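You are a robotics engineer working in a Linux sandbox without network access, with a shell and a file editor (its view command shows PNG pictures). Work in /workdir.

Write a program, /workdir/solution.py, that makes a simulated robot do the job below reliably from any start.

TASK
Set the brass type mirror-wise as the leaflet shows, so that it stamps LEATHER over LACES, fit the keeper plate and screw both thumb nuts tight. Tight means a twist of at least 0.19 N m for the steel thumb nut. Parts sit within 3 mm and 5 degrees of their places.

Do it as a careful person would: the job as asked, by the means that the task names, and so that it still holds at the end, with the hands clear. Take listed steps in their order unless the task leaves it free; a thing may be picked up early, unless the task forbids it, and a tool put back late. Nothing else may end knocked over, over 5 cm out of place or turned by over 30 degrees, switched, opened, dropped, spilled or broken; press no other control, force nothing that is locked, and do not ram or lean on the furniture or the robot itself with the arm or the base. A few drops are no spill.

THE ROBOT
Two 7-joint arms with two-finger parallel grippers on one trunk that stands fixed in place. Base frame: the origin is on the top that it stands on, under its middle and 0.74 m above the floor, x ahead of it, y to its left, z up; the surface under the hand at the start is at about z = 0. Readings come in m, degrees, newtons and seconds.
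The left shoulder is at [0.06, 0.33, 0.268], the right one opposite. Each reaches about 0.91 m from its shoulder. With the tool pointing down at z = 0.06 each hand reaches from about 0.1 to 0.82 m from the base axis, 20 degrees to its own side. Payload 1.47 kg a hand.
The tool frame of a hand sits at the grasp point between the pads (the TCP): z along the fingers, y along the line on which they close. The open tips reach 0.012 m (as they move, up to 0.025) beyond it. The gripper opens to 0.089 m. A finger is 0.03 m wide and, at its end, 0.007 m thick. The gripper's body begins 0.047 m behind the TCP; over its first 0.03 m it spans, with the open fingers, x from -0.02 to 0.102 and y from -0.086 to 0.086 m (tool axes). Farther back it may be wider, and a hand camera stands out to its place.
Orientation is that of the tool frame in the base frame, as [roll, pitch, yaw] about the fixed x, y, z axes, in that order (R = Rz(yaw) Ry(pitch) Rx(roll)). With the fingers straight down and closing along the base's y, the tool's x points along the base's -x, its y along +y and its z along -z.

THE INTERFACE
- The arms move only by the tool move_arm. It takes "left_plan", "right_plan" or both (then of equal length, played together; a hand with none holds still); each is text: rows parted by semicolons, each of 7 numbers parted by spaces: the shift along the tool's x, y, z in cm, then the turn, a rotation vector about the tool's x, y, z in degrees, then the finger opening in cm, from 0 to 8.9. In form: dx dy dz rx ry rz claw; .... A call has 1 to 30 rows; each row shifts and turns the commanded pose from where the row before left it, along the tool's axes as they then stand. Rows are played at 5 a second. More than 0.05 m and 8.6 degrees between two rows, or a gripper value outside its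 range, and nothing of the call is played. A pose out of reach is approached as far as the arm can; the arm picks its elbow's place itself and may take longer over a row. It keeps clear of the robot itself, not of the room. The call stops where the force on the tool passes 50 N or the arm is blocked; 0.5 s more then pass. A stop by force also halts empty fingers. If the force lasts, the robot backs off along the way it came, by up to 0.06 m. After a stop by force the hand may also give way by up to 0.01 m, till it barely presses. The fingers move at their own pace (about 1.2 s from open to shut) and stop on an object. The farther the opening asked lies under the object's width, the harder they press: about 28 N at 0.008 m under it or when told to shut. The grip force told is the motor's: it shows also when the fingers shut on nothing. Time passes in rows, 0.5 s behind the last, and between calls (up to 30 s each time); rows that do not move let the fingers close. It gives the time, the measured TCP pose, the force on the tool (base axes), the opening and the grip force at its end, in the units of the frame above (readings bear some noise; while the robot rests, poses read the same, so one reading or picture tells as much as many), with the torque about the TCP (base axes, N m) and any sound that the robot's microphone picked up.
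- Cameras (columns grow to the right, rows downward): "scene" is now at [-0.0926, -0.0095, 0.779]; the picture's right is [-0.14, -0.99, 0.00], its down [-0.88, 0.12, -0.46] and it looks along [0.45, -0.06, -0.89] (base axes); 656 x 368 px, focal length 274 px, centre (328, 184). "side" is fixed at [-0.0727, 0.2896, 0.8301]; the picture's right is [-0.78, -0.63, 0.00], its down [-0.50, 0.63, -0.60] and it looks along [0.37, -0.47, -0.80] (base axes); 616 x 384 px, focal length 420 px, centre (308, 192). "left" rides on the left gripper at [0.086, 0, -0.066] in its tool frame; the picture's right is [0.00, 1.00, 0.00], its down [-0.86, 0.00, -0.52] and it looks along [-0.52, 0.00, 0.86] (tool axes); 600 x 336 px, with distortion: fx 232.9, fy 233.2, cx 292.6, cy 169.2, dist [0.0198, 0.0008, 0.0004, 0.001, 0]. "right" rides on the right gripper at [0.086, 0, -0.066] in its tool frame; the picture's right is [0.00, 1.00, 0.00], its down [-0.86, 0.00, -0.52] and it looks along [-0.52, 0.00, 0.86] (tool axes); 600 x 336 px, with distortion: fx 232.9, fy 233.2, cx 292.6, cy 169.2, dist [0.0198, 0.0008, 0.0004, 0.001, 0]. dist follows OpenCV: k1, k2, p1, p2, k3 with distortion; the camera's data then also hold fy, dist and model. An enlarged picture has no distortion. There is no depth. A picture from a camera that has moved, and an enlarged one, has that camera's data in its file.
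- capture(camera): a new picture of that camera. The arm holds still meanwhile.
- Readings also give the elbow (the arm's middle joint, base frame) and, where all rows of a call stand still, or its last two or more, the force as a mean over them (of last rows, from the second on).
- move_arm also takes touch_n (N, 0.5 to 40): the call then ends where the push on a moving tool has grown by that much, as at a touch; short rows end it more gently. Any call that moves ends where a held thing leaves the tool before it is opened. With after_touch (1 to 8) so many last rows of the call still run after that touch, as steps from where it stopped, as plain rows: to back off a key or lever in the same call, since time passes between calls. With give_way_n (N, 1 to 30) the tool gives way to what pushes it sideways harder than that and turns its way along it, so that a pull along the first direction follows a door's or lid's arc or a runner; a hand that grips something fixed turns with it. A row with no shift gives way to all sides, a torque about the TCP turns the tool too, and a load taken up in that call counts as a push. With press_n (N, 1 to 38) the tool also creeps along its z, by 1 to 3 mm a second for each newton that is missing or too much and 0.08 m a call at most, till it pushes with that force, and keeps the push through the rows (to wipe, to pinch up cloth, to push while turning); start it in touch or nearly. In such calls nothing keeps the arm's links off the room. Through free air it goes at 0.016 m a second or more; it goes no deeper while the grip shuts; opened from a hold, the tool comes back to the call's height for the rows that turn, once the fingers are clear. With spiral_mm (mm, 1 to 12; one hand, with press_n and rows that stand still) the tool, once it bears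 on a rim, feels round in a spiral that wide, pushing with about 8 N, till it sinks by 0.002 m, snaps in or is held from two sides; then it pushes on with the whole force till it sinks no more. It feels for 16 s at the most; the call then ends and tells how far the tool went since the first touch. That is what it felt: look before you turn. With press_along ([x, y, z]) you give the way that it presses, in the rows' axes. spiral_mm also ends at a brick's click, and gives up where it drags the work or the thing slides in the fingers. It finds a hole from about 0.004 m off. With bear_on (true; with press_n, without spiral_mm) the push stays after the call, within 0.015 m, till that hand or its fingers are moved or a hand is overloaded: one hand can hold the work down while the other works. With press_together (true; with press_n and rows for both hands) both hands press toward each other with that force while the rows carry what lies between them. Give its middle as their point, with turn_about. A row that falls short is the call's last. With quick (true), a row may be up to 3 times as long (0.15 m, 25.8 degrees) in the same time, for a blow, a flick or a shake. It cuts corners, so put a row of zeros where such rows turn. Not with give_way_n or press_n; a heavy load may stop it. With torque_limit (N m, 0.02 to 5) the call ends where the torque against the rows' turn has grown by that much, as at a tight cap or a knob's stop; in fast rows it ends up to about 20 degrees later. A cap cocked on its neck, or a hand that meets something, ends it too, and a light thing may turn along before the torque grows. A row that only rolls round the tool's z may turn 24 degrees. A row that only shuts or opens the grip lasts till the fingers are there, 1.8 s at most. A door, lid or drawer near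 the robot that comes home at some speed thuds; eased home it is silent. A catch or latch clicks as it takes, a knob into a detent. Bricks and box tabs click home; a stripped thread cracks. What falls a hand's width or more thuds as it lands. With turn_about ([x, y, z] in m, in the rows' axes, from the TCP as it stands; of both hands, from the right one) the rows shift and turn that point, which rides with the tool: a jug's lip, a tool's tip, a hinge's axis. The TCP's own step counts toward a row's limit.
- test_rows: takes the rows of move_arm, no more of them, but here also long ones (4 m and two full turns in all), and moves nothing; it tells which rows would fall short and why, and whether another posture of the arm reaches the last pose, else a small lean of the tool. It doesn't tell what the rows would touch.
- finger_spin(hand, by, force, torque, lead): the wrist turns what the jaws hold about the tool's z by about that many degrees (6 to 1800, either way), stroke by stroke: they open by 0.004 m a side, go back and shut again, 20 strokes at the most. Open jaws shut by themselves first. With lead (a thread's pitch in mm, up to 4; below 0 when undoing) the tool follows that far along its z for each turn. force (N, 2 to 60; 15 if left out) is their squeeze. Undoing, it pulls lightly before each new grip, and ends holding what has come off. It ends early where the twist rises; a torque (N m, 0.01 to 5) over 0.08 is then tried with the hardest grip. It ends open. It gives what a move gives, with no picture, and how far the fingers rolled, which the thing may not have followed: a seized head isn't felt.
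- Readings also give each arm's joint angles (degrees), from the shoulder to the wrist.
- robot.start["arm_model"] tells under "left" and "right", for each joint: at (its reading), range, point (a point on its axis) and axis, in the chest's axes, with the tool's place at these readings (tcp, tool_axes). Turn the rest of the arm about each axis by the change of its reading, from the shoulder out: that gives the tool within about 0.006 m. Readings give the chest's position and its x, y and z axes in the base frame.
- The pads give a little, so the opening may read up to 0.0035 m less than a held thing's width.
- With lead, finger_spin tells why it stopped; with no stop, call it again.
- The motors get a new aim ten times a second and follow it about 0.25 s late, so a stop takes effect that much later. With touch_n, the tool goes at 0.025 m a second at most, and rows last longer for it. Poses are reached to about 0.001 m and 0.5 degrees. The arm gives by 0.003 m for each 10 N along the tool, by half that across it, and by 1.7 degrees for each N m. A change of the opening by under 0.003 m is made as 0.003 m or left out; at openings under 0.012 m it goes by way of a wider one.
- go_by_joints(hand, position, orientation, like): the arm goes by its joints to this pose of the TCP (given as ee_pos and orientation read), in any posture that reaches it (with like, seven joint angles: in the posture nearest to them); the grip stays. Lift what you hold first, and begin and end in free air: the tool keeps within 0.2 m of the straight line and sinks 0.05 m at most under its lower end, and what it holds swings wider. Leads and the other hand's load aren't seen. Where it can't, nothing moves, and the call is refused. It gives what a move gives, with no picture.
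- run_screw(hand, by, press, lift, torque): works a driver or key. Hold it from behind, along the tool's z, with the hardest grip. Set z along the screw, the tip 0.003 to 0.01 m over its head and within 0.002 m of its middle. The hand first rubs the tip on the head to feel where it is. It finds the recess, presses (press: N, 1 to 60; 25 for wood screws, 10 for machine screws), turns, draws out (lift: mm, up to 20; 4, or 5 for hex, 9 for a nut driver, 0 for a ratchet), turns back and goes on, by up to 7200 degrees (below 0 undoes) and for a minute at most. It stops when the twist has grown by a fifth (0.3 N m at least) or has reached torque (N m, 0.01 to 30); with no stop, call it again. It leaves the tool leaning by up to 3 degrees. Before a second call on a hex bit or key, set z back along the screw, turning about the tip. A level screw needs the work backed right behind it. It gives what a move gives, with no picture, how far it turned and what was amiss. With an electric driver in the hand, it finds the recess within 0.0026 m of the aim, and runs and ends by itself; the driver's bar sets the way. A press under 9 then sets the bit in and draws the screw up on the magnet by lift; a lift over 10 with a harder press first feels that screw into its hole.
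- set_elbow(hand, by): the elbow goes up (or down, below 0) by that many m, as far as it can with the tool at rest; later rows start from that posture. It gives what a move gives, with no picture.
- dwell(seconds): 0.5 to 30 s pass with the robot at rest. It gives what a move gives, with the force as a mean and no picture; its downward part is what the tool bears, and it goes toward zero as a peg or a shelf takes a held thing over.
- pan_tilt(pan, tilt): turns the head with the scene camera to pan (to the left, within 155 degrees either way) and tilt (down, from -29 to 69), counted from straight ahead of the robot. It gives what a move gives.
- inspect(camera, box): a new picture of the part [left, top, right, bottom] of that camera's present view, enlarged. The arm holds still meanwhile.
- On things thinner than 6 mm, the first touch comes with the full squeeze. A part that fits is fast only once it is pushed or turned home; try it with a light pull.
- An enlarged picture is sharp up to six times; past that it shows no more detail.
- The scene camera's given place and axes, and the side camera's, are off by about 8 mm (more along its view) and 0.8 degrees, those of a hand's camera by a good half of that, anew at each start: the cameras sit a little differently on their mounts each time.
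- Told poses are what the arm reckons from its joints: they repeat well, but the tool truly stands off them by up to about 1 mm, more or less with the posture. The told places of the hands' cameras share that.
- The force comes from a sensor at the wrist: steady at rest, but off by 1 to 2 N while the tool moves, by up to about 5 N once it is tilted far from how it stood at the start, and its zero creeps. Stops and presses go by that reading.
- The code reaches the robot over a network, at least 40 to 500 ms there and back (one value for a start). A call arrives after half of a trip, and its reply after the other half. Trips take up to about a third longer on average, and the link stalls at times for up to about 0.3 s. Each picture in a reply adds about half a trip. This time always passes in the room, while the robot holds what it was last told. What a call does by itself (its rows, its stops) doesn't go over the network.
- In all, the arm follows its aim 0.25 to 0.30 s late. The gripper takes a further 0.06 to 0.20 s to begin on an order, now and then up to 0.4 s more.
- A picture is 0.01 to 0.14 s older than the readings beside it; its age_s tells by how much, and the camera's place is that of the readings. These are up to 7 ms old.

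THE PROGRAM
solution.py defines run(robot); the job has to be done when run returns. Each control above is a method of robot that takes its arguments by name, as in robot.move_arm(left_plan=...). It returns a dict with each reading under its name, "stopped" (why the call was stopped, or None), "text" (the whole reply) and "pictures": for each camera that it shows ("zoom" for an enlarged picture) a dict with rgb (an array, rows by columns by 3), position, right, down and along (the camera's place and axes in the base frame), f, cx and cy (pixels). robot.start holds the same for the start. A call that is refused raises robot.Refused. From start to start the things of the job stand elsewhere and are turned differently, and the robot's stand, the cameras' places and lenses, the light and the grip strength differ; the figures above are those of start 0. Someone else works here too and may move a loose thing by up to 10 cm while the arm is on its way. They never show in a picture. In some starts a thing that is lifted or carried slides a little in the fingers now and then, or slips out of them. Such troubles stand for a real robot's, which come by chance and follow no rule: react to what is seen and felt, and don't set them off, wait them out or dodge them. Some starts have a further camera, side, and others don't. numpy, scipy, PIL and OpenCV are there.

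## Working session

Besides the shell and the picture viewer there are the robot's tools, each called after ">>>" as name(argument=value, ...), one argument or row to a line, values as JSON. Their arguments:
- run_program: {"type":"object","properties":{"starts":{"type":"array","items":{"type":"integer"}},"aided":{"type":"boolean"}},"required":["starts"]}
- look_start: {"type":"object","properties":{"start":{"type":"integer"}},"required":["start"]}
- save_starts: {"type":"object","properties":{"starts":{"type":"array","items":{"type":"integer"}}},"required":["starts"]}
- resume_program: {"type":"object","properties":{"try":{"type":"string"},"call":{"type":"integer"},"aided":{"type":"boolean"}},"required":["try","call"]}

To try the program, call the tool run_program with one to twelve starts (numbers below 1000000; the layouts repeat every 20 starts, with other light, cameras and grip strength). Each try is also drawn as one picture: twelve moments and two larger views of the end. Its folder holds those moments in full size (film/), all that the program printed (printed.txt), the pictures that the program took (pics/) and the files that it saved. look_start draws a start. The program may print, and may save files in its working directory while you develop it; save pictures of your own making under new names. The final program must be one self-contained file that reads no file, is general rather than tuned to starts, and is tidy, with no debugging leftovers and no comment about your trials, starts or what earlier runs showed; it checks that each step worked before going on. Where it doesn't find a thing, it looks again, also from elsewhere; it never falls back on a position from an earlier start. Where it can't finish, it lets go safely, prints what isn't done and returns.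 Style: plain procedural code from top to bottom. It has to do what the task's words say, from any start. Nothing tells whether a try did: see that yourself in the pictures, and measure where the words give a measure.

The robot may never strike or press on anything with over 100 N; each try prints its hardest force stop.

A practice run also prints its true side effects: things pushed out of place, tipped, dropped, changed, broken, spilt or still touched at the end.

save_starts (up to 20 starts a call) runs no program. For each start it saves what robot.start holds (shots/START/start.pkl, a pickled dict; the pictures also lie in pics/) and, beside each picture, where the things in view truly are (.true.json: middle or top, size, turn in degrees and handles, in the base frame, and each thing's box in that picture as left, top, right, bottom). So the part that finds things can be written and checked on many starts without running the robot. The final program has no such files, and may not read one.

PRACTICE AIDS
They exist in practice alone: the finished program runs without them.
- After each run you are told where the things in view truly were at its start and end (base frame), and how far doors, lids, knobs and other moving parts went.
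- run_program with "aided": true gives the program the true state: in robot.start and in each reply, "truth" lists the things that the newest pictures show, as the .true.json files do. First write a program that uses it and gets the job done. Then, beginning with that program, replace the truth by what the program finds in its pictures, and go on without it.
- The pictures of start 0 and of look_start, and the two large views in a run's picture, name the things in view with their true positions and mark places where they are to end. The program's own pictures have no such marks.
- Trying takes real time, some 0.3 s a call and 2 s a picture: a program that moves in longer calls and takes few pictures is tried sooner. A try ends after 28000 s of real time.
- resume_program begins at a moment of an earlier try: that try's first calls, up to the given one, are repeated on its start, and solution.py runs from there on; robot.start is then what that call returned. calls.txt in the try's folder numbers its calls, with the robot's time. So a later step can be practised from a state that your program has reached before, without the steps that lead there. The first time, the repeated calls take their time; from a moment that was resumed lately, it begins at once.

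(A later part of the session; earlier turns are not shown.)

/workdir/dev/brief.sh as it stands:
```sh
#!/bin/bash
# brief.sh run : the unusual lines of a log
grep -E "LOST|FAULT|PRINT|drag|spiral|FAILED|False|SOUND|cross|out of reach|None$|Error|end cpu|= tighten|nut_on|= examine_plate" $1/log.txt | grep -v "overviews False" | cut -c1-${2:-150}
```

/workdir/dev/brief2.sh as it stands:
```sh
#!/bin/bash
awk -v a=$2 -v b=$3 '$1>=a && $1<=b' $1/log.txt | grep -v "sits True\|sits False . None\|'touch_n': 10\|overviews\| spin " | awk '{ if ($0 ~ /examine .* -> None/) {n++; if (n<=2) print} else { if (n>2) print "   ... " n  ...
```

>>> run_program(
  starts=[320,321,322,323,324,325,326,327,329,334,335,338],
)

```text
start 320: the program ran to its end; ended at 2011 s after 1150 calls; force stops 0; side effects: none; picture: runs/042_start320/film.png
truly, at the start (base frame, m): type holder middle [0.339, -0.035, 0.029], turned -90.0 degrees; letter l block middle [0.475, -0.017, 0.011], turned -85.0 degrees; letter e block middle [0.354, 0.164, 0.026], turned 150.0 degrees; letter a block middle [0.263, -0.234, 0.026], turned 61.0 degrees; letter t block middle [0.214, 0.131, 0.026], turned -136.0 degrees; letter h block middle [0.456, -0.093, 0.012], turned -15.0 degrees; letter e block middle [0.459, 0.088, 0.012], turned -25.0 degrees; letter r block middle [0.357, -0.196, 0.026], turned 64.0 degrees; letter l block middle [0.215, 0.247, 0.026], turned 60.0 degrees; letter a block middle [0.328, -0.241, 0.026], turned -13.0 degrees; letter c block middle [0.46, 0.151, 0.012], turned 28.0 degrees; letter e block middle [0.304, -0.286, 0.026], turned -170.0 degrees; letter s block middle [0.443, 0.046, 0.026], turned 72.0 degrees; blue keeper plate middle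 [0.2, -0.035, 0.024], turned -90.0 degrees; steel thumb nut middle [0.266, 0.224, 0.019], turned -47.0 degrees; steel thumb nut middle [0.361, -0.305, 0.019], turned -8.0 degrees
truly, at the end (base frame, m): type holder middle [0.339, -0.037, 0.029], turned -90.0 degrees; letter l block middle [0.317, -0.084, 0.034], turned -90.0 degrees; letter e block middle [0.317, -0.004, 0.034], turned -90.0 degrees; letter a block middle [0.317, -0.052, 0.034], turned -90.0 degrees; letter t block middle [0.317, -0.036, 0.034], turned -90.0 degrees; letter h block middle [0.317, -0.02, 0.034], turned -90.0 degrees; letter e block middle [0.317, -0.068, 0.034], turned -90.0 degrees; letter r block middle [0.317, 0.012, 0.034], turned -90.0 degrees; letter l block middle [0.283, -0.068, 0.034], turned -90.0 degrees; letter a block middle [0.283, -0.052, 0.034], turned -90.0 degrees; letter c block middle [0.283, -0.036, 0.034], turned -90.0 degrees; letter e block middle [0.283, -0.02, 0.034], turned -90.0 degrees; letter s block middle [0.283, -0.004, 0.034], turned -90.0 degrees; blue keeper plate middle [0.3, -0.036, 0.032], turned -90.0 degrees; steel thumb nut middle [0.3, 0.051, 0.039], turned -49.0 degrees; steel thumb nut middle [0.3, -0.125, 0.039], turned 6.0 degrees
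The type is set, the keeper plate is on and both thumb nuts are tight.

start 321: the program ran to its end; ended at 2318 s after 1399 calls; force stops 0; side effects: none; picture: runs/042_start321/film.png
truly, at the start (base frame, m): type holder middle [0.339, 0.065, 0.029], turned -90.0 degrees; letter l block middle [0.363, -0.134, 0.026], turned 82.0 degrees; letter e block middle [0.441, 0.21, 0.026], turned 95.0 degrees; letter a block middle [0.22, -0.064, 0.026], turned 179.0 degrees; letter t block middle [0.285, 0.329, 0.026], turned -145.0 degrees; letter h block middle [0.488, 0.027, 0.012], turned -89.0 degrees; letter e block middle [0.468, 0.108, 0.008], turned -51.0 degrees; letter r block middle [0.462, -0.105, 0.012], turned 40.0 degrees; letter l block middle [0.277, 0.232, 0.026], turned -170.0 degrees; letter a block middle [0.477, -0.062, 0.011], turned 85.0 degrees; letter c block middle [0.395, -0.096, 0.026], turned -59.0 degrees; letter e block middle [0.361, -0.22, 0.026], turned 58.0 degrees; letter s block middle [0.442, 0.245, 0.026], turned 70.0 degrees; blue keeper plate middle [0.2, 0.065, 0.024], turned -90.0 degrees; steel thumb nut middle [0.204, 0.289, 0.019], turned -149.0 degrees; steel thumb nut middle [0.452, -0.159, 0.013], turned 116.0 degrees
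truly, at the end (base frame, m): type holder middle [0.338, 0.065, 0.029], turned -90.0 degrees; letter l block middle [0.282, 0.033, 0.034], turned -90.0 degrees; letter e block middle [0.316, 0.033, 0.034], turned -90.0 degrees; letter a block middle [0.316, 0.049, 0.034], turned -90.0 degrees; letter t block middle [0.316, 0.065, 0.034], turned -90.0 degrees; letter h block middle [0.316, 0.081, 0.034], turned -90.0 degrees; letter e block middle [0.317, 0.097, 0.034], turned -90.0 degrees; letter r block middle [0.317, 0.114, 0.034], turned -90.0 degrees; letter l block middle [0.316, 0.017, 0.034], turned -90.0 degrees; letter a block middle [0.282, 0.049, 0.034], turned -90.0 degrees; letter c block middle [0.282, 0.065, 0.034], turned -90.0 degrees; letter e block middle [0.282, 0.081, 0.034], turned -90.0 degrees; letter s block middle [0.283, 0.097, 0.034], turned -89.0 degrees; blue keeper plate middle [0.299, 0.066, 0.032], turned -90.0 degrees; steel thumb nut middle [0.3, 0.153, 0.039], turned -166.0 degrees; steel thumb nut middle [0.299, -0.023, 0.039], turned 84.0 degrees
The type is set, the keeper plate is on and both thumb nuts are tight.

start 322: the program ran to its end; ended at 2164 s after 1218 calls; force stops 0; side effects: none; picture: runs/042_start322/film.png
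truly, at the start (base frame, m): type holder middle [0.339, -0.035, 0.029], turned -90.0 degrees; letter l block middle [0.471, -0.206, 0.008], turned 95.0 degrees; letter e block middle [0.46, 0.036, 0.012], turned -55.0 degrees; letter a block middle [0.298, -0.244, 0.026], turned -117.0 degrees; letter t block middle [0.294, 0.132, 0.026], turned -173.0 degrees; letter h block middle [0.335, -0.181, 0.026], turned -166.0 degrees; letter e block middle [0.46, 0.165, 0.012], turned -34.0 degrees; letter r block middle [0.463, -0.143, 0.012], turned -93.0 degrees; letter l block middle [0.289, 0.213, 0.026], turned 135.0 degrees; letter a block middle [0.34, -0.25, 0.026], turned -90.0 degrees; letter c block middle [0.457, -0.103, 0.012], turned 173.0 degrees; letter e block middle [0.244, -0.361, 0.008], turned 57.0 degrees; letter s block middle [0.481, -0.028, 0.011], turned 86.0 degrees; blue keeper plate middle [0.2, -0.035, 0.024], turned -90.0 degrees; steel thumb nut middle [0.238, 0.173, 0.019], turned 24.0 degrees; steel thumb nut middle [0.283, -0.201, 0.019], turned 13.0 degrees
truly, at the end (base frame, m): type holder middle [0.339, -0.035, 0.029], turned -90.0 degrees; letter l block middle [0.283, -0.068, 0.034], turned -90.0 degrees; letter e block middle [0.317, -0.068, 0.034], turned -90.0 degrees; letter a block middle [0.317, -0.052, 0.034], turned -90.0 degrees; letter t block middle [0.317, -0.036, 0.034], turned -90.0 degrees; letter h block middle [0.317, -0.02, 0.034], turned -90.0 degrees; letter e block middle [0.317, -0.004, 0.034], turned -90.0 degrees; letter r block middle [0.317, 0.012, 0.034], turned -90.0 degrees; letter l block middle [0.317, -0.084, 0.034], turned -90.0 degrees; letter a block middle [0.283, -0.052, 0.034],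 turned -90.0 degrees; letter c block middle [0.283, -0.036, 0.034], turned -90.0 degrees; letter e block middle [0.283, -0.02, 0.034], turned -90.0 degrees; letter s block middle [0.283, -0.003, 0.034], turned -90.0 degrees; blue keeper plate middle [0.3, -0.036, 0.032], turned -90.0 degrees; steel thumb nut middle [0.3, 0.053, 0.039], turned 41.0 degrees; steel thumb nut middle [0.3, -0.123, 0.039], turned 55.0 degrees
The type is set, the keeper plate is on and both thumb nuts are tight.

start 323: the program ran to its end; ended at 2030 s after 1196 calls; force stops 0; side effects: none; picture: runs/042_start323/film.png
truly, at the start (base frame, m): type holder middle [0.389, 0.015, 0.029], turned -90.0 degrees; letter l block middle [0.514, 0.062, 0.012], turned -164.0 degrees; letter e block middle [0.526, 0.164, 0.011], turned -108.0 degrees; letter a block middle [0.406, -0.234, 0.026], turned -90.0 degrees; letter t block middle [0.292, 0.171, 0.026], turned -113.0 degrees; letter h block middle [0.52, -0.017, 0.008], turned 131.0 degrees; letter e block middle [0.39, 0.23, 0.026], turned -90.0 degrees; letter r block middle [0.49, -0.073, 0.026], turned -173.0 degrees; letter l block middle [0.325, 0.328, 0.012], turned -117.0 degrees; letter a block middle [0.363, -0.165, 0.026], turned 14.0 degrees; letter c block middle [0.512, 0.207, 0.012], turned 57.0 degrees; letter e block middle [0.45, -0.245, 0.026], turned 107.0 degrees; letter s block middle [0.409, 0.149, 0.026], turned 163.0 degrees; blue keeper plate middle [0.25, 0.015, 0.024], turned -90.0 degrees; steel thumb nut middle [0.372, 0.323, 0.012], turned -58.0 degrees; steel thumb nut middle [0.313, -0.153, 0.019], turned 128.0 degrees
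truly, at the end (base frame, m): type holder middle [0.389, 0.015, 0.029], turned -90.0 degrees; letter l block middle [0.367, -0.033, 0.034], turned -90.0 degrees; letter e block middle [0.333, 0.031, 0.034], turned -90.0 degrees; letter a block middle [0.333, -0.001, 0.034], turned -90.0 degrees; letter t block middle [0.367, 0.015, 0.034], turned -90.0 degrees; letter h block middle [0.367, 0.031, 0.034], turned -90.0 degrees; letter e block middle [0.367, -0.017, 0.034], turned -90.0 degrees; letter r block middle [0.367, 0.063, 0.034], turned -90.0 degrees; letter l block middle [0.333, -0.017, 0.034], turned -90.0 degrees; letter a block middle [0.367, -0.001, 0.034], turned -90.0 degrees; letter c block middle [0.333, 0.015, 0.034], turned -90.0 degrees; letter e block middle [0.367, 0.047, 0.034], turned -90.0 degrees; letter s block middle [0.333, 0.047, 0.034], turned -91.0 degrees; blue keeper plate middle [0.35, 0.016, 0.032], turned -90.0 degrees; steel thumb nut middle [0.35, 0.103, 0.039], turned -13.0 degrees; steel thumb nut middle [0.35, -0.073, 0.039], turned 135.0 degrees
The type is set, the keeper plate is on and both thumb nuts are tight.

start 324: the program ran to its end; ended at 2164 s after 1211 calls; force stops 0; side effects: none; picture: runs/042_start324/film.png
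truly, at the start (base frame, m): type holder middle [0.389, 0.065, 0.029], turned -90.0 degrees; letter l block middle [0.39, -0.095, 0.026], turned -90.0 degrees; letter e block middle [0.442, 0.258, 0.026], turned -112.0 degrees; letter a block middle [0.489, -0.212, 0.026], turned -110.0 degrees; letter t block middle [0.316, 0.281, 0.026], turned -85.0 degrees; letter h block middle [0.514, 0.051, 0.008], turned -16.0 degrees; letter e block middle [0.433, 0.213, 0.026], turned 102.0 degrees; letter r block middle [0.45, -0.15, 0.026], turned -90.0 degrees; letter l block middle [0.292, 0.387, 0.008], turned 98.0 degrees; letter a block middle [0.511, -0.033, 0.012], turned 122.0 degrees; letter c block middle [0.492, 0.264, 0.026], turned -15.0 degrees; letter e block middle [0.307, -0.213, 0.026], turned 50.0 degrees; letter s block middle [0.536, 0.196, 0.011], turned -103.0 degrees; blue keeper plate middle [0.25, 0.065, 0.024], turned -90.0 degrees; steel thumb nut middle [0.26, 0.3, 0.019], turned 157.0 degrees; steel thumb nut middle [0.219, -0.1, 0.019], turned -57.0 degrees
truly, at the end (base frame, m): type holder middle [0.387, 0.065, 0.029], turned -90.0 degrees; letter l block middle [0.365, 0.016, 0.034], turned -90.0 degrees; letter e block middle [0.365, 0.096, 0.034], turned -90.0 degrees; letter a block middle [0.331, 0.048, 0.034], turned -90.0 degrees; letter t block middle [0.366, 0.064, 0.034], turned -90.0 degrees; letter h block middle [0.366, 0.08, 0.034], turned -90.0 degrees; letter e block middle [0.366, 0.032, 0.034], turned -90.0 degrees; letter r block middle [0.365, 0.113, 0.034], turned -89.0 degrees; letter l block middle [0.331, 0.032, 0.034], turned -90.0 degrees; letter a block middle [0.366, 0.048, 0.034], turned -90.0 degrees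; letter c block middle [0.331, 0.064, 0.034], turned -90.0 degrees; letter e block middle [0.331, 0.08, 0.034], turned -90.0 degrees; letter s block middle [0.331, 0.096, 0.034], turned -90.0 degrees; blue keeper plate middle [0.349, 0.065, 0.032], turned -90.0 degrees; steel thumb nut middle [0.348, 0.153, 0.039], turned -163.0 degrees; steel thumb nut middle [0.349, -0.023, 0.039], turned 178.0 degrees
The type is set, the keeper plate is on and both thumb nuts are tight.

start 325: the program ran to its end; ended at 1821 s after 1104 calls; force stops 0; side effects: none; picture: runs/042_start325/film.png
truly, at the start (base frame, m): type holder middle [0.389, 0.015, 0.029], turned -90.0 degrees; letter l block middle [0.415, -0.154, 0.026], turned -69.0 degrees; letter e block middle [0.415, 0.225, 0.026], turned 57.0 degrees; letter a block middle [0.234, -0.133, 0.026], turned 90.0 degrees; letter t block middle [0.258, 0.226, 0.026], turned -124.0 degrees; letter h block middle [0.529, 0.132, 0.011], turned 99.0 degrees; letter e block middle [0.494, 0.041, 0.026], turned -21.0 degrees; letter r block middle [0.432, -0.116, 0.026], turned -102.0 degrees; letter l block middle [0.305, 0.296, 0.026], turned -126.0 degrees; letter a block middle [0.509, -0.201, 0.012], turned -102.0 degrees; letter c block middle [0.491, -0.021, 0.026], turned -173.0 degrees; letter e block middle [0.362, -0.246, 0.026], turned 89.0 degrees; letter s block middle [0.512, 0.182, 0.012], turned -42.0 degrees; blue keeper plate middle [0.25, 0.015, 0.024], turned -90.0 degrees; steel thumb nut middle [0.357, 0.276, 0.019], turned 116.0 degrees; steel thumb nut middle [0.433, -0.282, 0.019], turned -114.0 degrees
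truly, at the end (base frame, m): type holder middle [0.383, 0.015, 0.029], turned -91.0 degrees; letter l block middle [0.36, -0.033, 0.034], turned -91.0 degrees; letter e block middle [0.362, 0.047, 0.034], turned -91.0 degrees; letter a block middle [0.361, -0.001, 0.034], turned -91.0 degrees; letter t block middle [0.361, 0.015, 0.034], turned -91.0 degrees; letter h block middle [0.361, 0.031, 0.034], turned -91.0 degrees; letter e block middle [0.361, -0.017, 0.034], turned -91.0 degrees; letter r block middle [0.362, 0.063, 0.034], turned -91.0 degrees; letter l block middle [0.327, -0.017, 0.034], turned -91.0 degrees; letter a block middle [0.327, -0.001, 0.034], turned -91.0 degrees; letter c block middle [0.327, 0.015, 0.034], turned -91.0 degrees; letter e block middle [0.327, 0.031, 0.034], turned -91.0 degrees; letter s block middle [0.327, 0.047, 0.034], turned -91.0 degrees; blue keeper plate middle [0.344, 0.016, 0.032], turned -91.0 degrees; steel thumb nut middle [0.346, 0.103, 0.039], turned 127.0 degrees; steel thumb nut middle [0.343, -0.073, 0.039], turned -92.0 degrees
The type is set, the keeper plate is on and both thumb nuts are tight.

start 326: the program ran to its end; ended at 2299 s after 1151 calls; force stops 0; side effects: none; picture: runs/042_start326/film.png
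truly, at the start (base frame, m): type holder middle [0.339, 0.065, 0.029], turned -90.0 degrees; letter l block middle [0.476, -0.02, 0.011], turned -89.0 degrees; letter e block middle [0.473, 0.1, 0.008], turned -127.0 degrees; letter a block middle [0.326, -0.221, 0.026], turned 169.0 degrees; letter t block middle [0.227, 0.331, 0.026], turned -118.0 degrees; letter h block middle [0.49, 0.077, 0.008], turned 91.0 degrees; letter e block middle [0.471, 0.227, 0.008], turned 151.0 degrees; letter r block middle [0.36, -0.105, 0.026], turned 123.0 degrees; letter l block middle [0.319, 0.322, 0.026], turned 140.0 degrees; letter a block middle [0.432, -0.09, 0.026], turned -20.0 degrees; letter c block middle [0.342, 0.253, 0.026], turned 22.0 degrees; letter e block middle [0.376, -0.195, 0.026], turned -25.0 degrees; letter s block middle [0.46, 0.18, 0.012], turned 103.0 degrees; blue keeper plate middle [0.2, 0.065, 0.024], turned -90.0 degrees; steel thumb nut middle [0.227, 0.233, 0.019], turned 102.0 degrees; steel thumb nut middle [0.215, -0.067, 0.019], turned 63.0 degrees
truly, at the end (base frame, m): type holder middle [0.339, 0.064, 0.029], turned -90.0 degrees; letter l block middle [0.282, 0.032, 0.034], turned -90.0 degrees; letter e block middle [0.317, 0.096, 0.034], turned -90.0 degrees; letter a block middle [0.282, 0.048, 0.034], turned -90.0 degrees; letter t block middle [0.317, 0.064, 0.034], turned -90.0 degrees; letter h block middle [0.317, 0.08, 0.034], turned -90.0 degrees; letter e block middle [0.282, 0.08, 0.034], turned -90.0 degrees; letter r block middle [0.317, 0.112, 0.034], turned -90.0 degrees; letter l block middle [0.316, 0.016, 0.034], turned -90.0 degrees; letter a block middle [0.317, 0.048, 0.034], turned -90.0 degrees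; letter c block middle [0.283, 0.064, 0.034], turned -90.0 degrees; letter e block middle [0.317, 0.032, 0.034], turned -90.0 degrees; letter s block middle [0.283, 0.097, 0.034], turned -90.0 degrees; blue keeper plate middle [0.299, 0.064, 0.032], turned -91.0 degrees; steel thumb nut middle [0.3, 0.153, 0.039], turned 115.0 degrees; steel thumb nut middle [0.299, -0.023, 0.039], turned 9.0 degrees
The type is set, the keeper plate is on and both thumb nuts are tight.

start 327: the program ran to its end; ended at 5151 s after 3301 calls; force stops 0; side effects: none; picture: runs/042_start327/film.png
truly, at the start (base frame, m): type holder middle [0.339, 0.065, 0.029], turned -90.0 degrees; letter l block middle [0.476, -0.134, 0.011], turned 64.0 degrees; letter e block middle [0.44, 0.166, 0.026], turned -170.0 degrees; letter a block middle [0.387, -0.219, 0.026], turned -113.0 degrees; letter t block middle [0.246, 0.231, 0.026], turned 180.0 degrees; letter h block middle [0.467, 0.051, 0.011], turned -90.0 degrees; letter e block middle [0.383, 0.242, 0.026], turned 65.0 degrees; letter r block middle [0.478, -0.089, 0.008], turned 157.0 degrees; letter l block middle [0.21, 0.278, 0.026], turned 120.0 degrees; letter a block middle [0.398, -0.138, 0.026], turned 89.0 degrees; letter c block middle [0.318, 0.197, 0.026], turned 149.0 degrees; letter e block middle [0.172, -0.103, 0.026], turned -116.0 degrees; letter s block middle [0.47, 0.264, 0.008], turned 145.0 degrees; blue keeper plate middle [0.2, 0.065, 0.024], turned -90.0 degrees; steel thumb nut middle [0.266, 0.39, 0.005], turned 21.0 degrees; steel thumb nut middle [0.294, -0.189, 0.019], turned -9.0 degrees
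truly, at the end (base frame, m): type holder middle [0.339, 0.064, 0.029], turned -90.0 degrees; letter l block middle [0.283, 0.032, 0.034], turned -90.0 degrees; letter e block middle [0.317, 0.032, 0.034], turned -90.0 degrees; letter a block middle [0.283, 0.048, 0.034], turned -90.0 degrees; letter t block middle [0.317, 0.064, 0.034], turned -90.0 degrees; letter h block middle [0.317, 0.08, 0.034], turned -90.0 degrees; letter e block middle [0.317, 0.096, 0.034], turned -90.0 degrees; letter r block middle [0.316, 0.112, 0.034], turned -90.0 degrees; letter l block middle [0.316, 0.016, 0.034], turned -90.0 degrees; letter a block middle [0.317, 0.048, 0.034], turned -90.0 degrees; letter c block middle [0.283, 0.064, 0.034], turned -90.0 degrees; letter e block middle [0.282, 0.08, 0.034], turned -90.0 degrees; letter s block middle [0.282, 0.097, 0.034], turned -90.0 degrees; blue keeper plate middle [0.3, 0.064, 0.032], turned -90.0 degrees; steel thumb nut middle [0.368, 0.336, 0.019], turned -13.0 degrees; steel thumb nut middle [0.307, -0.086, 0.019], turned 16.0 degrees
Stopped, as call limit. Not done: tightening the right thumb nut, tightening the left thumb nut.
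The left hand: call limit.

start 329: the program ran to its end; ended at 1822 s after 1030 calls; force stops 0; side effects: none; picture: runs/042_start329/film.png
truly, at the start (base frame, m): type holder middle [0.389, 0.015, 0.029], turned -90.0 degrees; letter l block middle [0.485, -0.161, 0.026], turned -19.0 degrees; letter e block middle [0.508, 0.195, 0.012], turned 32.0 degrees; letter a block middle [0.33, -0.157, 0.026], turned -76.0 degrees; letter t block middle [0.355, 0.343, 0.008], turned 131.0 degrees; letter h block middle [0.392, -0.143, 0.026], turned 140.0 degrees; letter e block middle [0.449, 0.215, 0.026], turned -50.0 degrees; letter r block middle [0.45, -0.2, 0.026], turned -90.0 degrees; letter l block middle [0.275, 0.22, 0.026], turned 79.0 degrees; letter a block middle [0.474, -0.116, 0.026], turned 34.0 degrees; letter c block middle [0.361, 0.16, 0.026], turned 86.0 degrees; letter e block middle [0.385, -0.271, 0.026], turned -170.0 degrees; letter s block middle [0.398, 0.201, 0.026], turned 9.0 degrees; blue keeper plate middle [0.25, 0.015, 0.024], turned -90.0 degrees; steel thumb nut middle [0.267, 0.27, 0.019], turned 31.0 degrees; steel thumb nut middle [0.317, -0.312, 0.005], turned -67.0 degrees
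truly, at the end (base frame, m): type holder middle [0.388, 0.015, 0.029], turned -90.0 degrees; letter l block middle [0.332, -0.018, 0.034], turned -90.0 degrees; letter e block middle [0.367, 0.047, 0.034], turned -91.0 degrees; letter a block middle [0.366, -0.001, 0.034], turned -91.0 degrees; letter t block middle [0.366, 0.015, 0.034], turned -91.0 degrees; letter h block middle [0.367, 0.031, 0.034], turned -91.0 degrees; letter e block middle [0.366, -0.017, 0.034], turned -91.0 degrees; letter r block middle [0.366, 0.063, 0.034], turned -90.0 degrees; letter l block middle [0.366, -0.033, 0.034], turned -91.0 degrees; letter a block middle [0.333, -0.002, 0.034], turned -90.0 degrees; letter c block middle [0.333, 0.014, 0.034], turned -90.0 degrees; letter e block middle [0.332, 0.03, 0.034], turned -90.0 degrees; letter s block middle [0.333, 0.047, 0.034], turned -90.0 degrees; blue keeper plate middle [0.349, 0.014, 0.032], turned -90.0 degrees; steel thumb nut middle [0.35, 0.103, 0.039], turned 37.0 degrees; steel thumb nut middle [0.349, -0.073, 0.039], turned -76.0 degrees
The type is set, the keeper plate is on and both thumb nuts are tight.

start 334: the program ran to its end; ended at 2025 s after 1256 calls; force stops 0; side effects: none; picture: runs/042_start334/film.png
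truly, at the start (base frame, m): type holder middle [0.339, 0.065, 0.029], turned -90.0 degrees; letter l block middle [0.476, -0.012, 0.011], turned -110.0 degrees; letter e block middle [0.394, 0.223, 0.026], turned -113.0 degrees; letter a block middle [0.285, -0.185, 0.026], turned 56.0 degrees; letter t block middle [0.246, 0.236, 0.026], turned -30.0 degrees; letter h block middle [0.404, -0.071, 0.026], turned 77.0 degrees; letter e block middle [0.458, 0.142, 0.012], turned 15.0 degrees; letter r block middle [0.476, -0.113, 0.011], turned 102.0 degrees; letter l block middle [0.25, 0.392, 0.008], turned -88.0 degrees; letter a block middle [0.357, -0.081, 0.026], turned -141.0 degrees; letter c block middle [0.467, 0.264, 0.008], turned -37.0 degrees; letter e block middle [0.221, -0.081, 0.026], turned -24.0 degrees; letter s block middle [0.444, 0.192, 0.026], turned -6.0 degrees; blue keeper plate middle [0.2, 0.065, 0.024], turned -90.0 degrees; steel thumb nut middle [0.242, 0.284, 0.019], turned -179.0 degrees; steel thumb nut middle [0.331, -0.193, 0.019], turned -131.0 degrees
truly, at the end (base frame, m): type holder middle [0.338, 0.064, 0.029], turned -90.0 degrees; letter l block middle [0.316, 0.016, 0.034], turned -90.0 degrees; letter e block middle [0.282, 0.081, 0.034], turned -90.0 degrees; letter a block middle [0.282, 0.049, 0.034], turned -90.0 degrees; letter t block middle [0.316, 0.064, 0.034], turned -90.0 degrees; letter h block middle [0.316, 0.08, 0.034], turned -90.0 degrees; letter e block middle [0.316, 0.096, 0.034], turned -90.0 degrees; letter r block middle [0.316, 0.113, 0.034], turned -90.0 degrees; letter l block middle [0.282, 0.033, 0.034], turned -90.0 degrees; letter a block middle [0.316, 0.048, 0.034], turned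 -90.0 degrees; letter c block middle [0.282, 0.065, 0.034], turned -90.0 degrees; letter e block middle [0.316, 0.032, 0.034], turned -90.0 degrees; letter s block middle [0.282, 0.097, 0.034], turned -90.0 degrees; blue keeper plate middle [0.298, 0.065, 0.032], turned -90.0 degrees; steel thumb nut middle [0.299, 0.153, 0.039], turned 171.0 degrees; steel thumb nut middle [0.298, -0.023, 0.039], turned -151.0 degrees
The type is set, the keeper plate is on and both thumb nuts are tight.

start 335: the program ran to its end; ended at 4593 s after 2624 calls; force stops 0; side effects: none; picture: runs/042_start335/film.png
truly, at the start (base frame, m): type holder middle [0.389, -0.071, 0.029], turned -91.0 degrees; letter l block middle [0.481, -0.28, 0.026], turned -144.0 degrees; letter e block middle [0.537, -0.162, 0.012], turned -159.0 degrees; letter a block middle [0.358, -0.31, 0.026], turned -10.0 degrees; letter t block middle [0.269, 0.087, 0.026], turned 177.0 degrees; letter h block middle [0.53, -0.048, 0.011], turned 115.0 degrees; letter e block middle [0.451, 0.119, 0.026], turned -20.0 degrees; letter r block middle [0.426, -0.201, 0.026], turned 87.0 degrees; letter l block middle [0.271, 0.164, 0.026], turned 127.0 degrees; letter a block middle [0.464, -0.216, 0.026], turned -4.0 degrees; letter c block middle [0.409, 0.086, 0.026], turned -110.0 degrees; letter e block middle [0.448, -0.327, 0.026], turned -5.0 degrees; letter s block middle [0.497, 0.133, 0.026], turned 72.0 degrees; blue keeper plate middle [0.25, -0.07, 0.024], turned -91.0 degrees; steel thumb nut middle [0.344, 0.136, 0.019], turned 128.0 degrees; steel thumb nut middle [0.218, -0.241, 0.019], turned -117.0 degrees
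truly, at the end (base frame, m): type holder middle [0.389, -0.072, 0.029], turned -91.0 degrees; letter l block middle [0.366, -0.12, 0.034], turned -91.0 degrees; letter e block middle [0.333, -0.055, 0.034], turned -91.0 degrees; letter a block middle [0.332, -0.087, 0.034], turned -91.0 degrees; letter t block middle [0.367, -0.072, 0.034], turned -91.0 degrees; letter h block middle [0.367, -0.056, 0.034], turned -91.0 degrees; letter e block middle [0.368, -0.04, 0.034], turned -91.0 degrees; letter r block middle [0.368, -0.024, 0.034], turned -91.0 degrees; letter l block middle [0.332, -0.103, 0.034], turned -91.0 degrees; letter a block middle [0.367, -0.088, 0.034], turned -91.0 degrees; letter c block middle [0.333, -0.071, 0.034], turned -91.0 degrees; letter e block middle [0.367, -0.104, 0.034], turned -91.0 degrees; letter s block middle [0.333, -0.039, 0.034], turned -90.0 degrees; blue keeper plate middle [0.35, -0.072, 0.032], turned -91.0 degrees; steel thumb nut middle [0.351, 0.017, 0.039], turned 136.0 degrees; steel thumb nut middle [0.349, -0.159, 0.039], turned 122.0 degrees
The type is set, the keeper plate is on and both thumb nuts are tight.

start 338: the program ran to its end; ended at 2128 s after 1207 calls; force stops 0; side effects: none; picture: runs/042_start338/film.png
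truly, at the start (base frame, m): type holder middle [0.328, 0.003, 0.029], turned -88.0 degrees; letter l block middle [0.371, -0.166, 0.026], turned 89.0 degrees; letter e block middle [0.429, 0.0, 0.026], turned 8.0 degrees; letter a block middle [0.128, -0.142, 0.011], turned 133.0 degrees; letter t block middle [0.296, 0.301, 0.026], turned -93.0 degrees; letter h block middle [0.475, 0.15, 0.008], turned 59.0 degrees; letter e block middle [0.321, 0.218, 0.026], turned -88.0 degrees; letter r block middle [0.471, -0.108, 0.011], turned 76.0 degrees; letter l block middle [0.246, 0.253, 0.026], turned -33.0 degrees; letter a block middle [0.441, -0.196, 0.026], turned -55.0 degrees; letter c block middle [0.461, 0.129, 0.011], turned -85.0 degrees; letter e block middle [0.373, -0.262, 0.026], turned -23.0 degrees; letter s block middle [0.329, 0.163, 0.026], turned 113.0 degrees; blue keeper plate middle [0.19, -0.002, 0.024], turned -88.0 degrees; steel thumb nut middle [0.267, 0.177, 0.019], turned 7.0 degrees; steel thumb nut middle [0.277, -0.293, 0.019], turned -63.0 degrees
truly, at the end (base frame, m): type holder middle [0.327, 0.003, 0.029], turned -88.0 degrees; letter l block middle [0.307, -0.046, 0.034], turned -88.0 degrees; letter e block middle [0.306, -0.03, 0.034], turned -88.0 degrees; letter a block middle [0.272, -0.015, 0.034], turned -88.0 degrees; letter t block middle [0.305, 0.002, 0.034], turned -88.0 degrees; letter h block middle [0.305, 0.018, 0.034], turned -88.0 degrees; letter e block middle [0.304, 0.034, 0.034], turned -88.0 degrees; letter r block middle [0.304, 0.05, 0.034], turned -88.0 degrees; letter l block middle [0.272, -0.031, 0.034], turned -88.0 degrees; letter a block middle [0.306, -0.014, 0.034], turned -88.0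 degrees; letter c block middle [0.271, 0.001, 0.034], turned -88.0 degrees; letter e block middle [0.271, 0.017, 0.034], turned -88.0 degrees; letter s block middle [0.27, 0.033, 0.034], turned -88.0 degrees; blue keeper plate middle [0.288, 0.003, 0.032], turned -88.0 degrees; steel thumb nut middle [0.286, 0.09, 0.039], turned 2.0 degrees; steel thumb nut middle [0.291, -0.086, 0.039], turned -58.0 degrees
The type is set, the keeper plate is on and both thumb nuts are tight.
```

```bash
cd /workdir; grep -n "start_nut\|tighten\|nut_on" runs/042_start327/log.txt | head -5; t=$(grep "pick nut" runs/042_start327/log.txt | head -1 | awk '{print $1}'); dev/brief2.sh runs/042_start327 $t 9999 | head -120
```

```text
531:3518.9 c2307= nut_on_stud None
537:3563.5 c2340start_nut -1
540:3568.3 c2346= start_nut False
546:3610.3 c2379= nut_on_stud None
602:4509.8 c2931= nut_on_stud None
3483.3 c2282= review_type True
3483.3 c2282rearrange nut None [453. 44.5 27.5] tilt78 yaw179.7 s0.72
3483.3 c2282 pick nut None [453. 44.5 27.5] tilt78 yaw179.7 s0.72 | left w25 open34 tilt10 cost3.5 held [-11. 0. 23.]
3503.1 c2297 = examine [453. 44.5] -> None
3503.1 c2297 = pick False w88.9
3518.9 c2307= nut_on_stud None
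3544.1 c2329= examine [293.9 -187.2] -> nut None [293.9 -188.8 19. ] tilt0 yaw-11.2 s0.70
3544.1 c2329pick nut None [293.9 -188.8 19. ] tilt0 yaw-11.2 s0.70 | left w25 open34 tilt0 cost1.1 held [0. -0. 23.]
3563.5 c2340= pick True w24.6
3563.5 c2340start_nut -1
3568.3 c2345 in hand True shift [-1. -0.2 -0. ] rot [-0. 0. 0.] sup 0.97 
3568.3 c2346 = sight_holder None
3568.3 c2346= start_nut False
3568.3 c2346put_down left
3570.8 c2348 in hand True shift [-0. -0. -0.] rot [-0. -0.2 -0. ] sup 0.95 
3575.6 c2350 move left {'touch_n': 4} err [-0. 0.2 3.9] F [1.4 -0.8 0.4] w24.6 TOUCH
3589.6 c2362 = examine [305.3 -85.2] -> None
3600.5 c2370= track_holder [0.2 0.9 0. ] [0. 0. -0.1]
3610.3 c2379= nut_on_stud None
3636.5 c2400= examine [306.3 -88.2] -> None
3667.5 c2423= examine [306.3 -88.2] -> None
 ... 6 empty examines
3795.0 c2517= track_holder [0.2 0.9 0. ] [0. 0. -0.1]
3806.1 c2526= examine [300.6 -9.3] -> None
3830.2 c2536= examine [301.1 65.7] -> None
 ... 13 empty examines
4081.4 c2650 move right {} err [16. 3.8 -3.1] F [0.3 0.5 0.3] w88.5 out of reach
4081.4 c2650= cross out of reach
4100.1 c2663= examine [172.8 321.8] -> None
4126.2 c2682= examine [438.5 356.8] -> None
 ... 20 empty examines
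4438.3 c2884rearrange nut None [265.7 390.9 5. ] tilt0 yaw-101.0 s0.71
4438.3 c2884 pick nut None [265.7 390.9 5. ] tilt0 yaw-101.0 s0.71 | right w25 open34 tilt25 cost2.0 held [-14. 0. 23.]
4462.4 c2896 = pick True w25.0
4462.4 c2896 put_down right
4464.7 c2898 in hand True shift [0.5 0. 0. ] rot [0. 0.5 0. ] sup 0.91 
4470.2 c2900 move right {'touch_n': 4} err [1.5 0.8 3.6] F [-1.2 -0.6 4.4] w25.0 
4495.4 c2921 = examine [366.9 334.5] -> nut None [367.4 336.1 19. ] tilt0 yaw-162.3 s0.76
4509.8 c2931= nut_on_stud None
4539.9 c2953= examine [306.3 -86.7] -> None
4569.5 c2976= examine [306.3 -86.7] -> None
 ... 6 empty examines
4711.2 c3070= track_holder [0.2 0.9 0. ] [0. 0. -0.1]
4720.6 c3079= examine [300.6 -9.3] -> None
4745.4 c3089= examine [301.1 65.7] -> None
 ... 22 empty examines
5150.9 c3301PRINT Stopped, as call limit. Not done: tightening the right thumb nut, tightening the left thumb nut.
5150.9 c3301PRINT The left hand: call limit.
5150.9 c3301end cpu 1427 elbow -0.48 peak MB 303
```

```bash
cd /workdir; dev/brief.sh runs/042_start335 | grep -v "sits False" | head -60; grep "work_on" runs/042_start335/log.txt | awk '{print $(NF-2),$NF}' | uniq -c
```

```text
 131.2 c94  = examine_plate plate None [249.5 -69.1  23.1] tilt2 yaw-0.4 s0.93
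1208.6 c779 = review_type False
1943.2 c1223= review_type False
2370.6 c1453    move right {'press_n': 6, 'spiral_mm': 3} err [ 1.   0.1 -8.1] F [0.8 0.9 0.4] w17.9 stopped in row 3 (right hand): it sank and bears 
2713.1 c1689= review_type False
3145.8 c1956= review_type False
3933.5 c2427= examine_plate plate None [349.2 -71.4  32. ] tilt0 yaw-0.2 s0.91
4278.1 c2535= tighten tight
4296.4 c2551= nut_on_stud nut None [ 347.7 -158.9   39. ] tilt0 yaw-0.0 s0.84
4339.6 c2576    move right {'press_n': 6, 'spiral_mm': 3} err [-0.2  0.4 -4.1] F [-0.4  1.4  0.6] w23.2 stopped in row 3 (right hand): it sank and bea
4559.8 c2601= tighten tight
4579.9 c2617= nut_on_stud nut None [350.5  16.5  38.3] tilt0 yaw-0.0 s0.81
4579.9 c2617PRINT The type is set, the keeper plate is on and both thumb nuts are tight.
4592.4 c2624end cpu 490 elbow -0.39 peak MB 210
      1 1 LEATHER
      1 2 LEATHER
      1 3 LEATHER
      1 4 LEATHER
      3 5 LEATHER
      1 6 LEATHER
      1 7 LEATHER
      1 1 LACES
      1 2 LACES
      1 3 LACES
      3 4 LACES
      1 5 LACES
      1 1 LEATHER
      1 2 LEATHER
      1 3 LEATHER
      1 4 LEATHER
      1 5 LEATHER
      1 6 LEATHER
      1 7 LEATHER
      1 1 LEATHER
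      1 2 LEATHER
      1 3 LEATHER
      1 4 LEATHER
      1 5 LEATHER
      1 6 LEATHER
      1 7 LEATHER
      1 4 LEATHER
      1 5 LEATHER
      1 6 LEATHER
      1 7 LEATHER
      1 1 LEATHER
      1 2 LEATHER
      1 3 LEATHER
      1 4 LEATHER
      1 5 LEATHER
      1 6 LEATHER
      1 7 LEATHER
```

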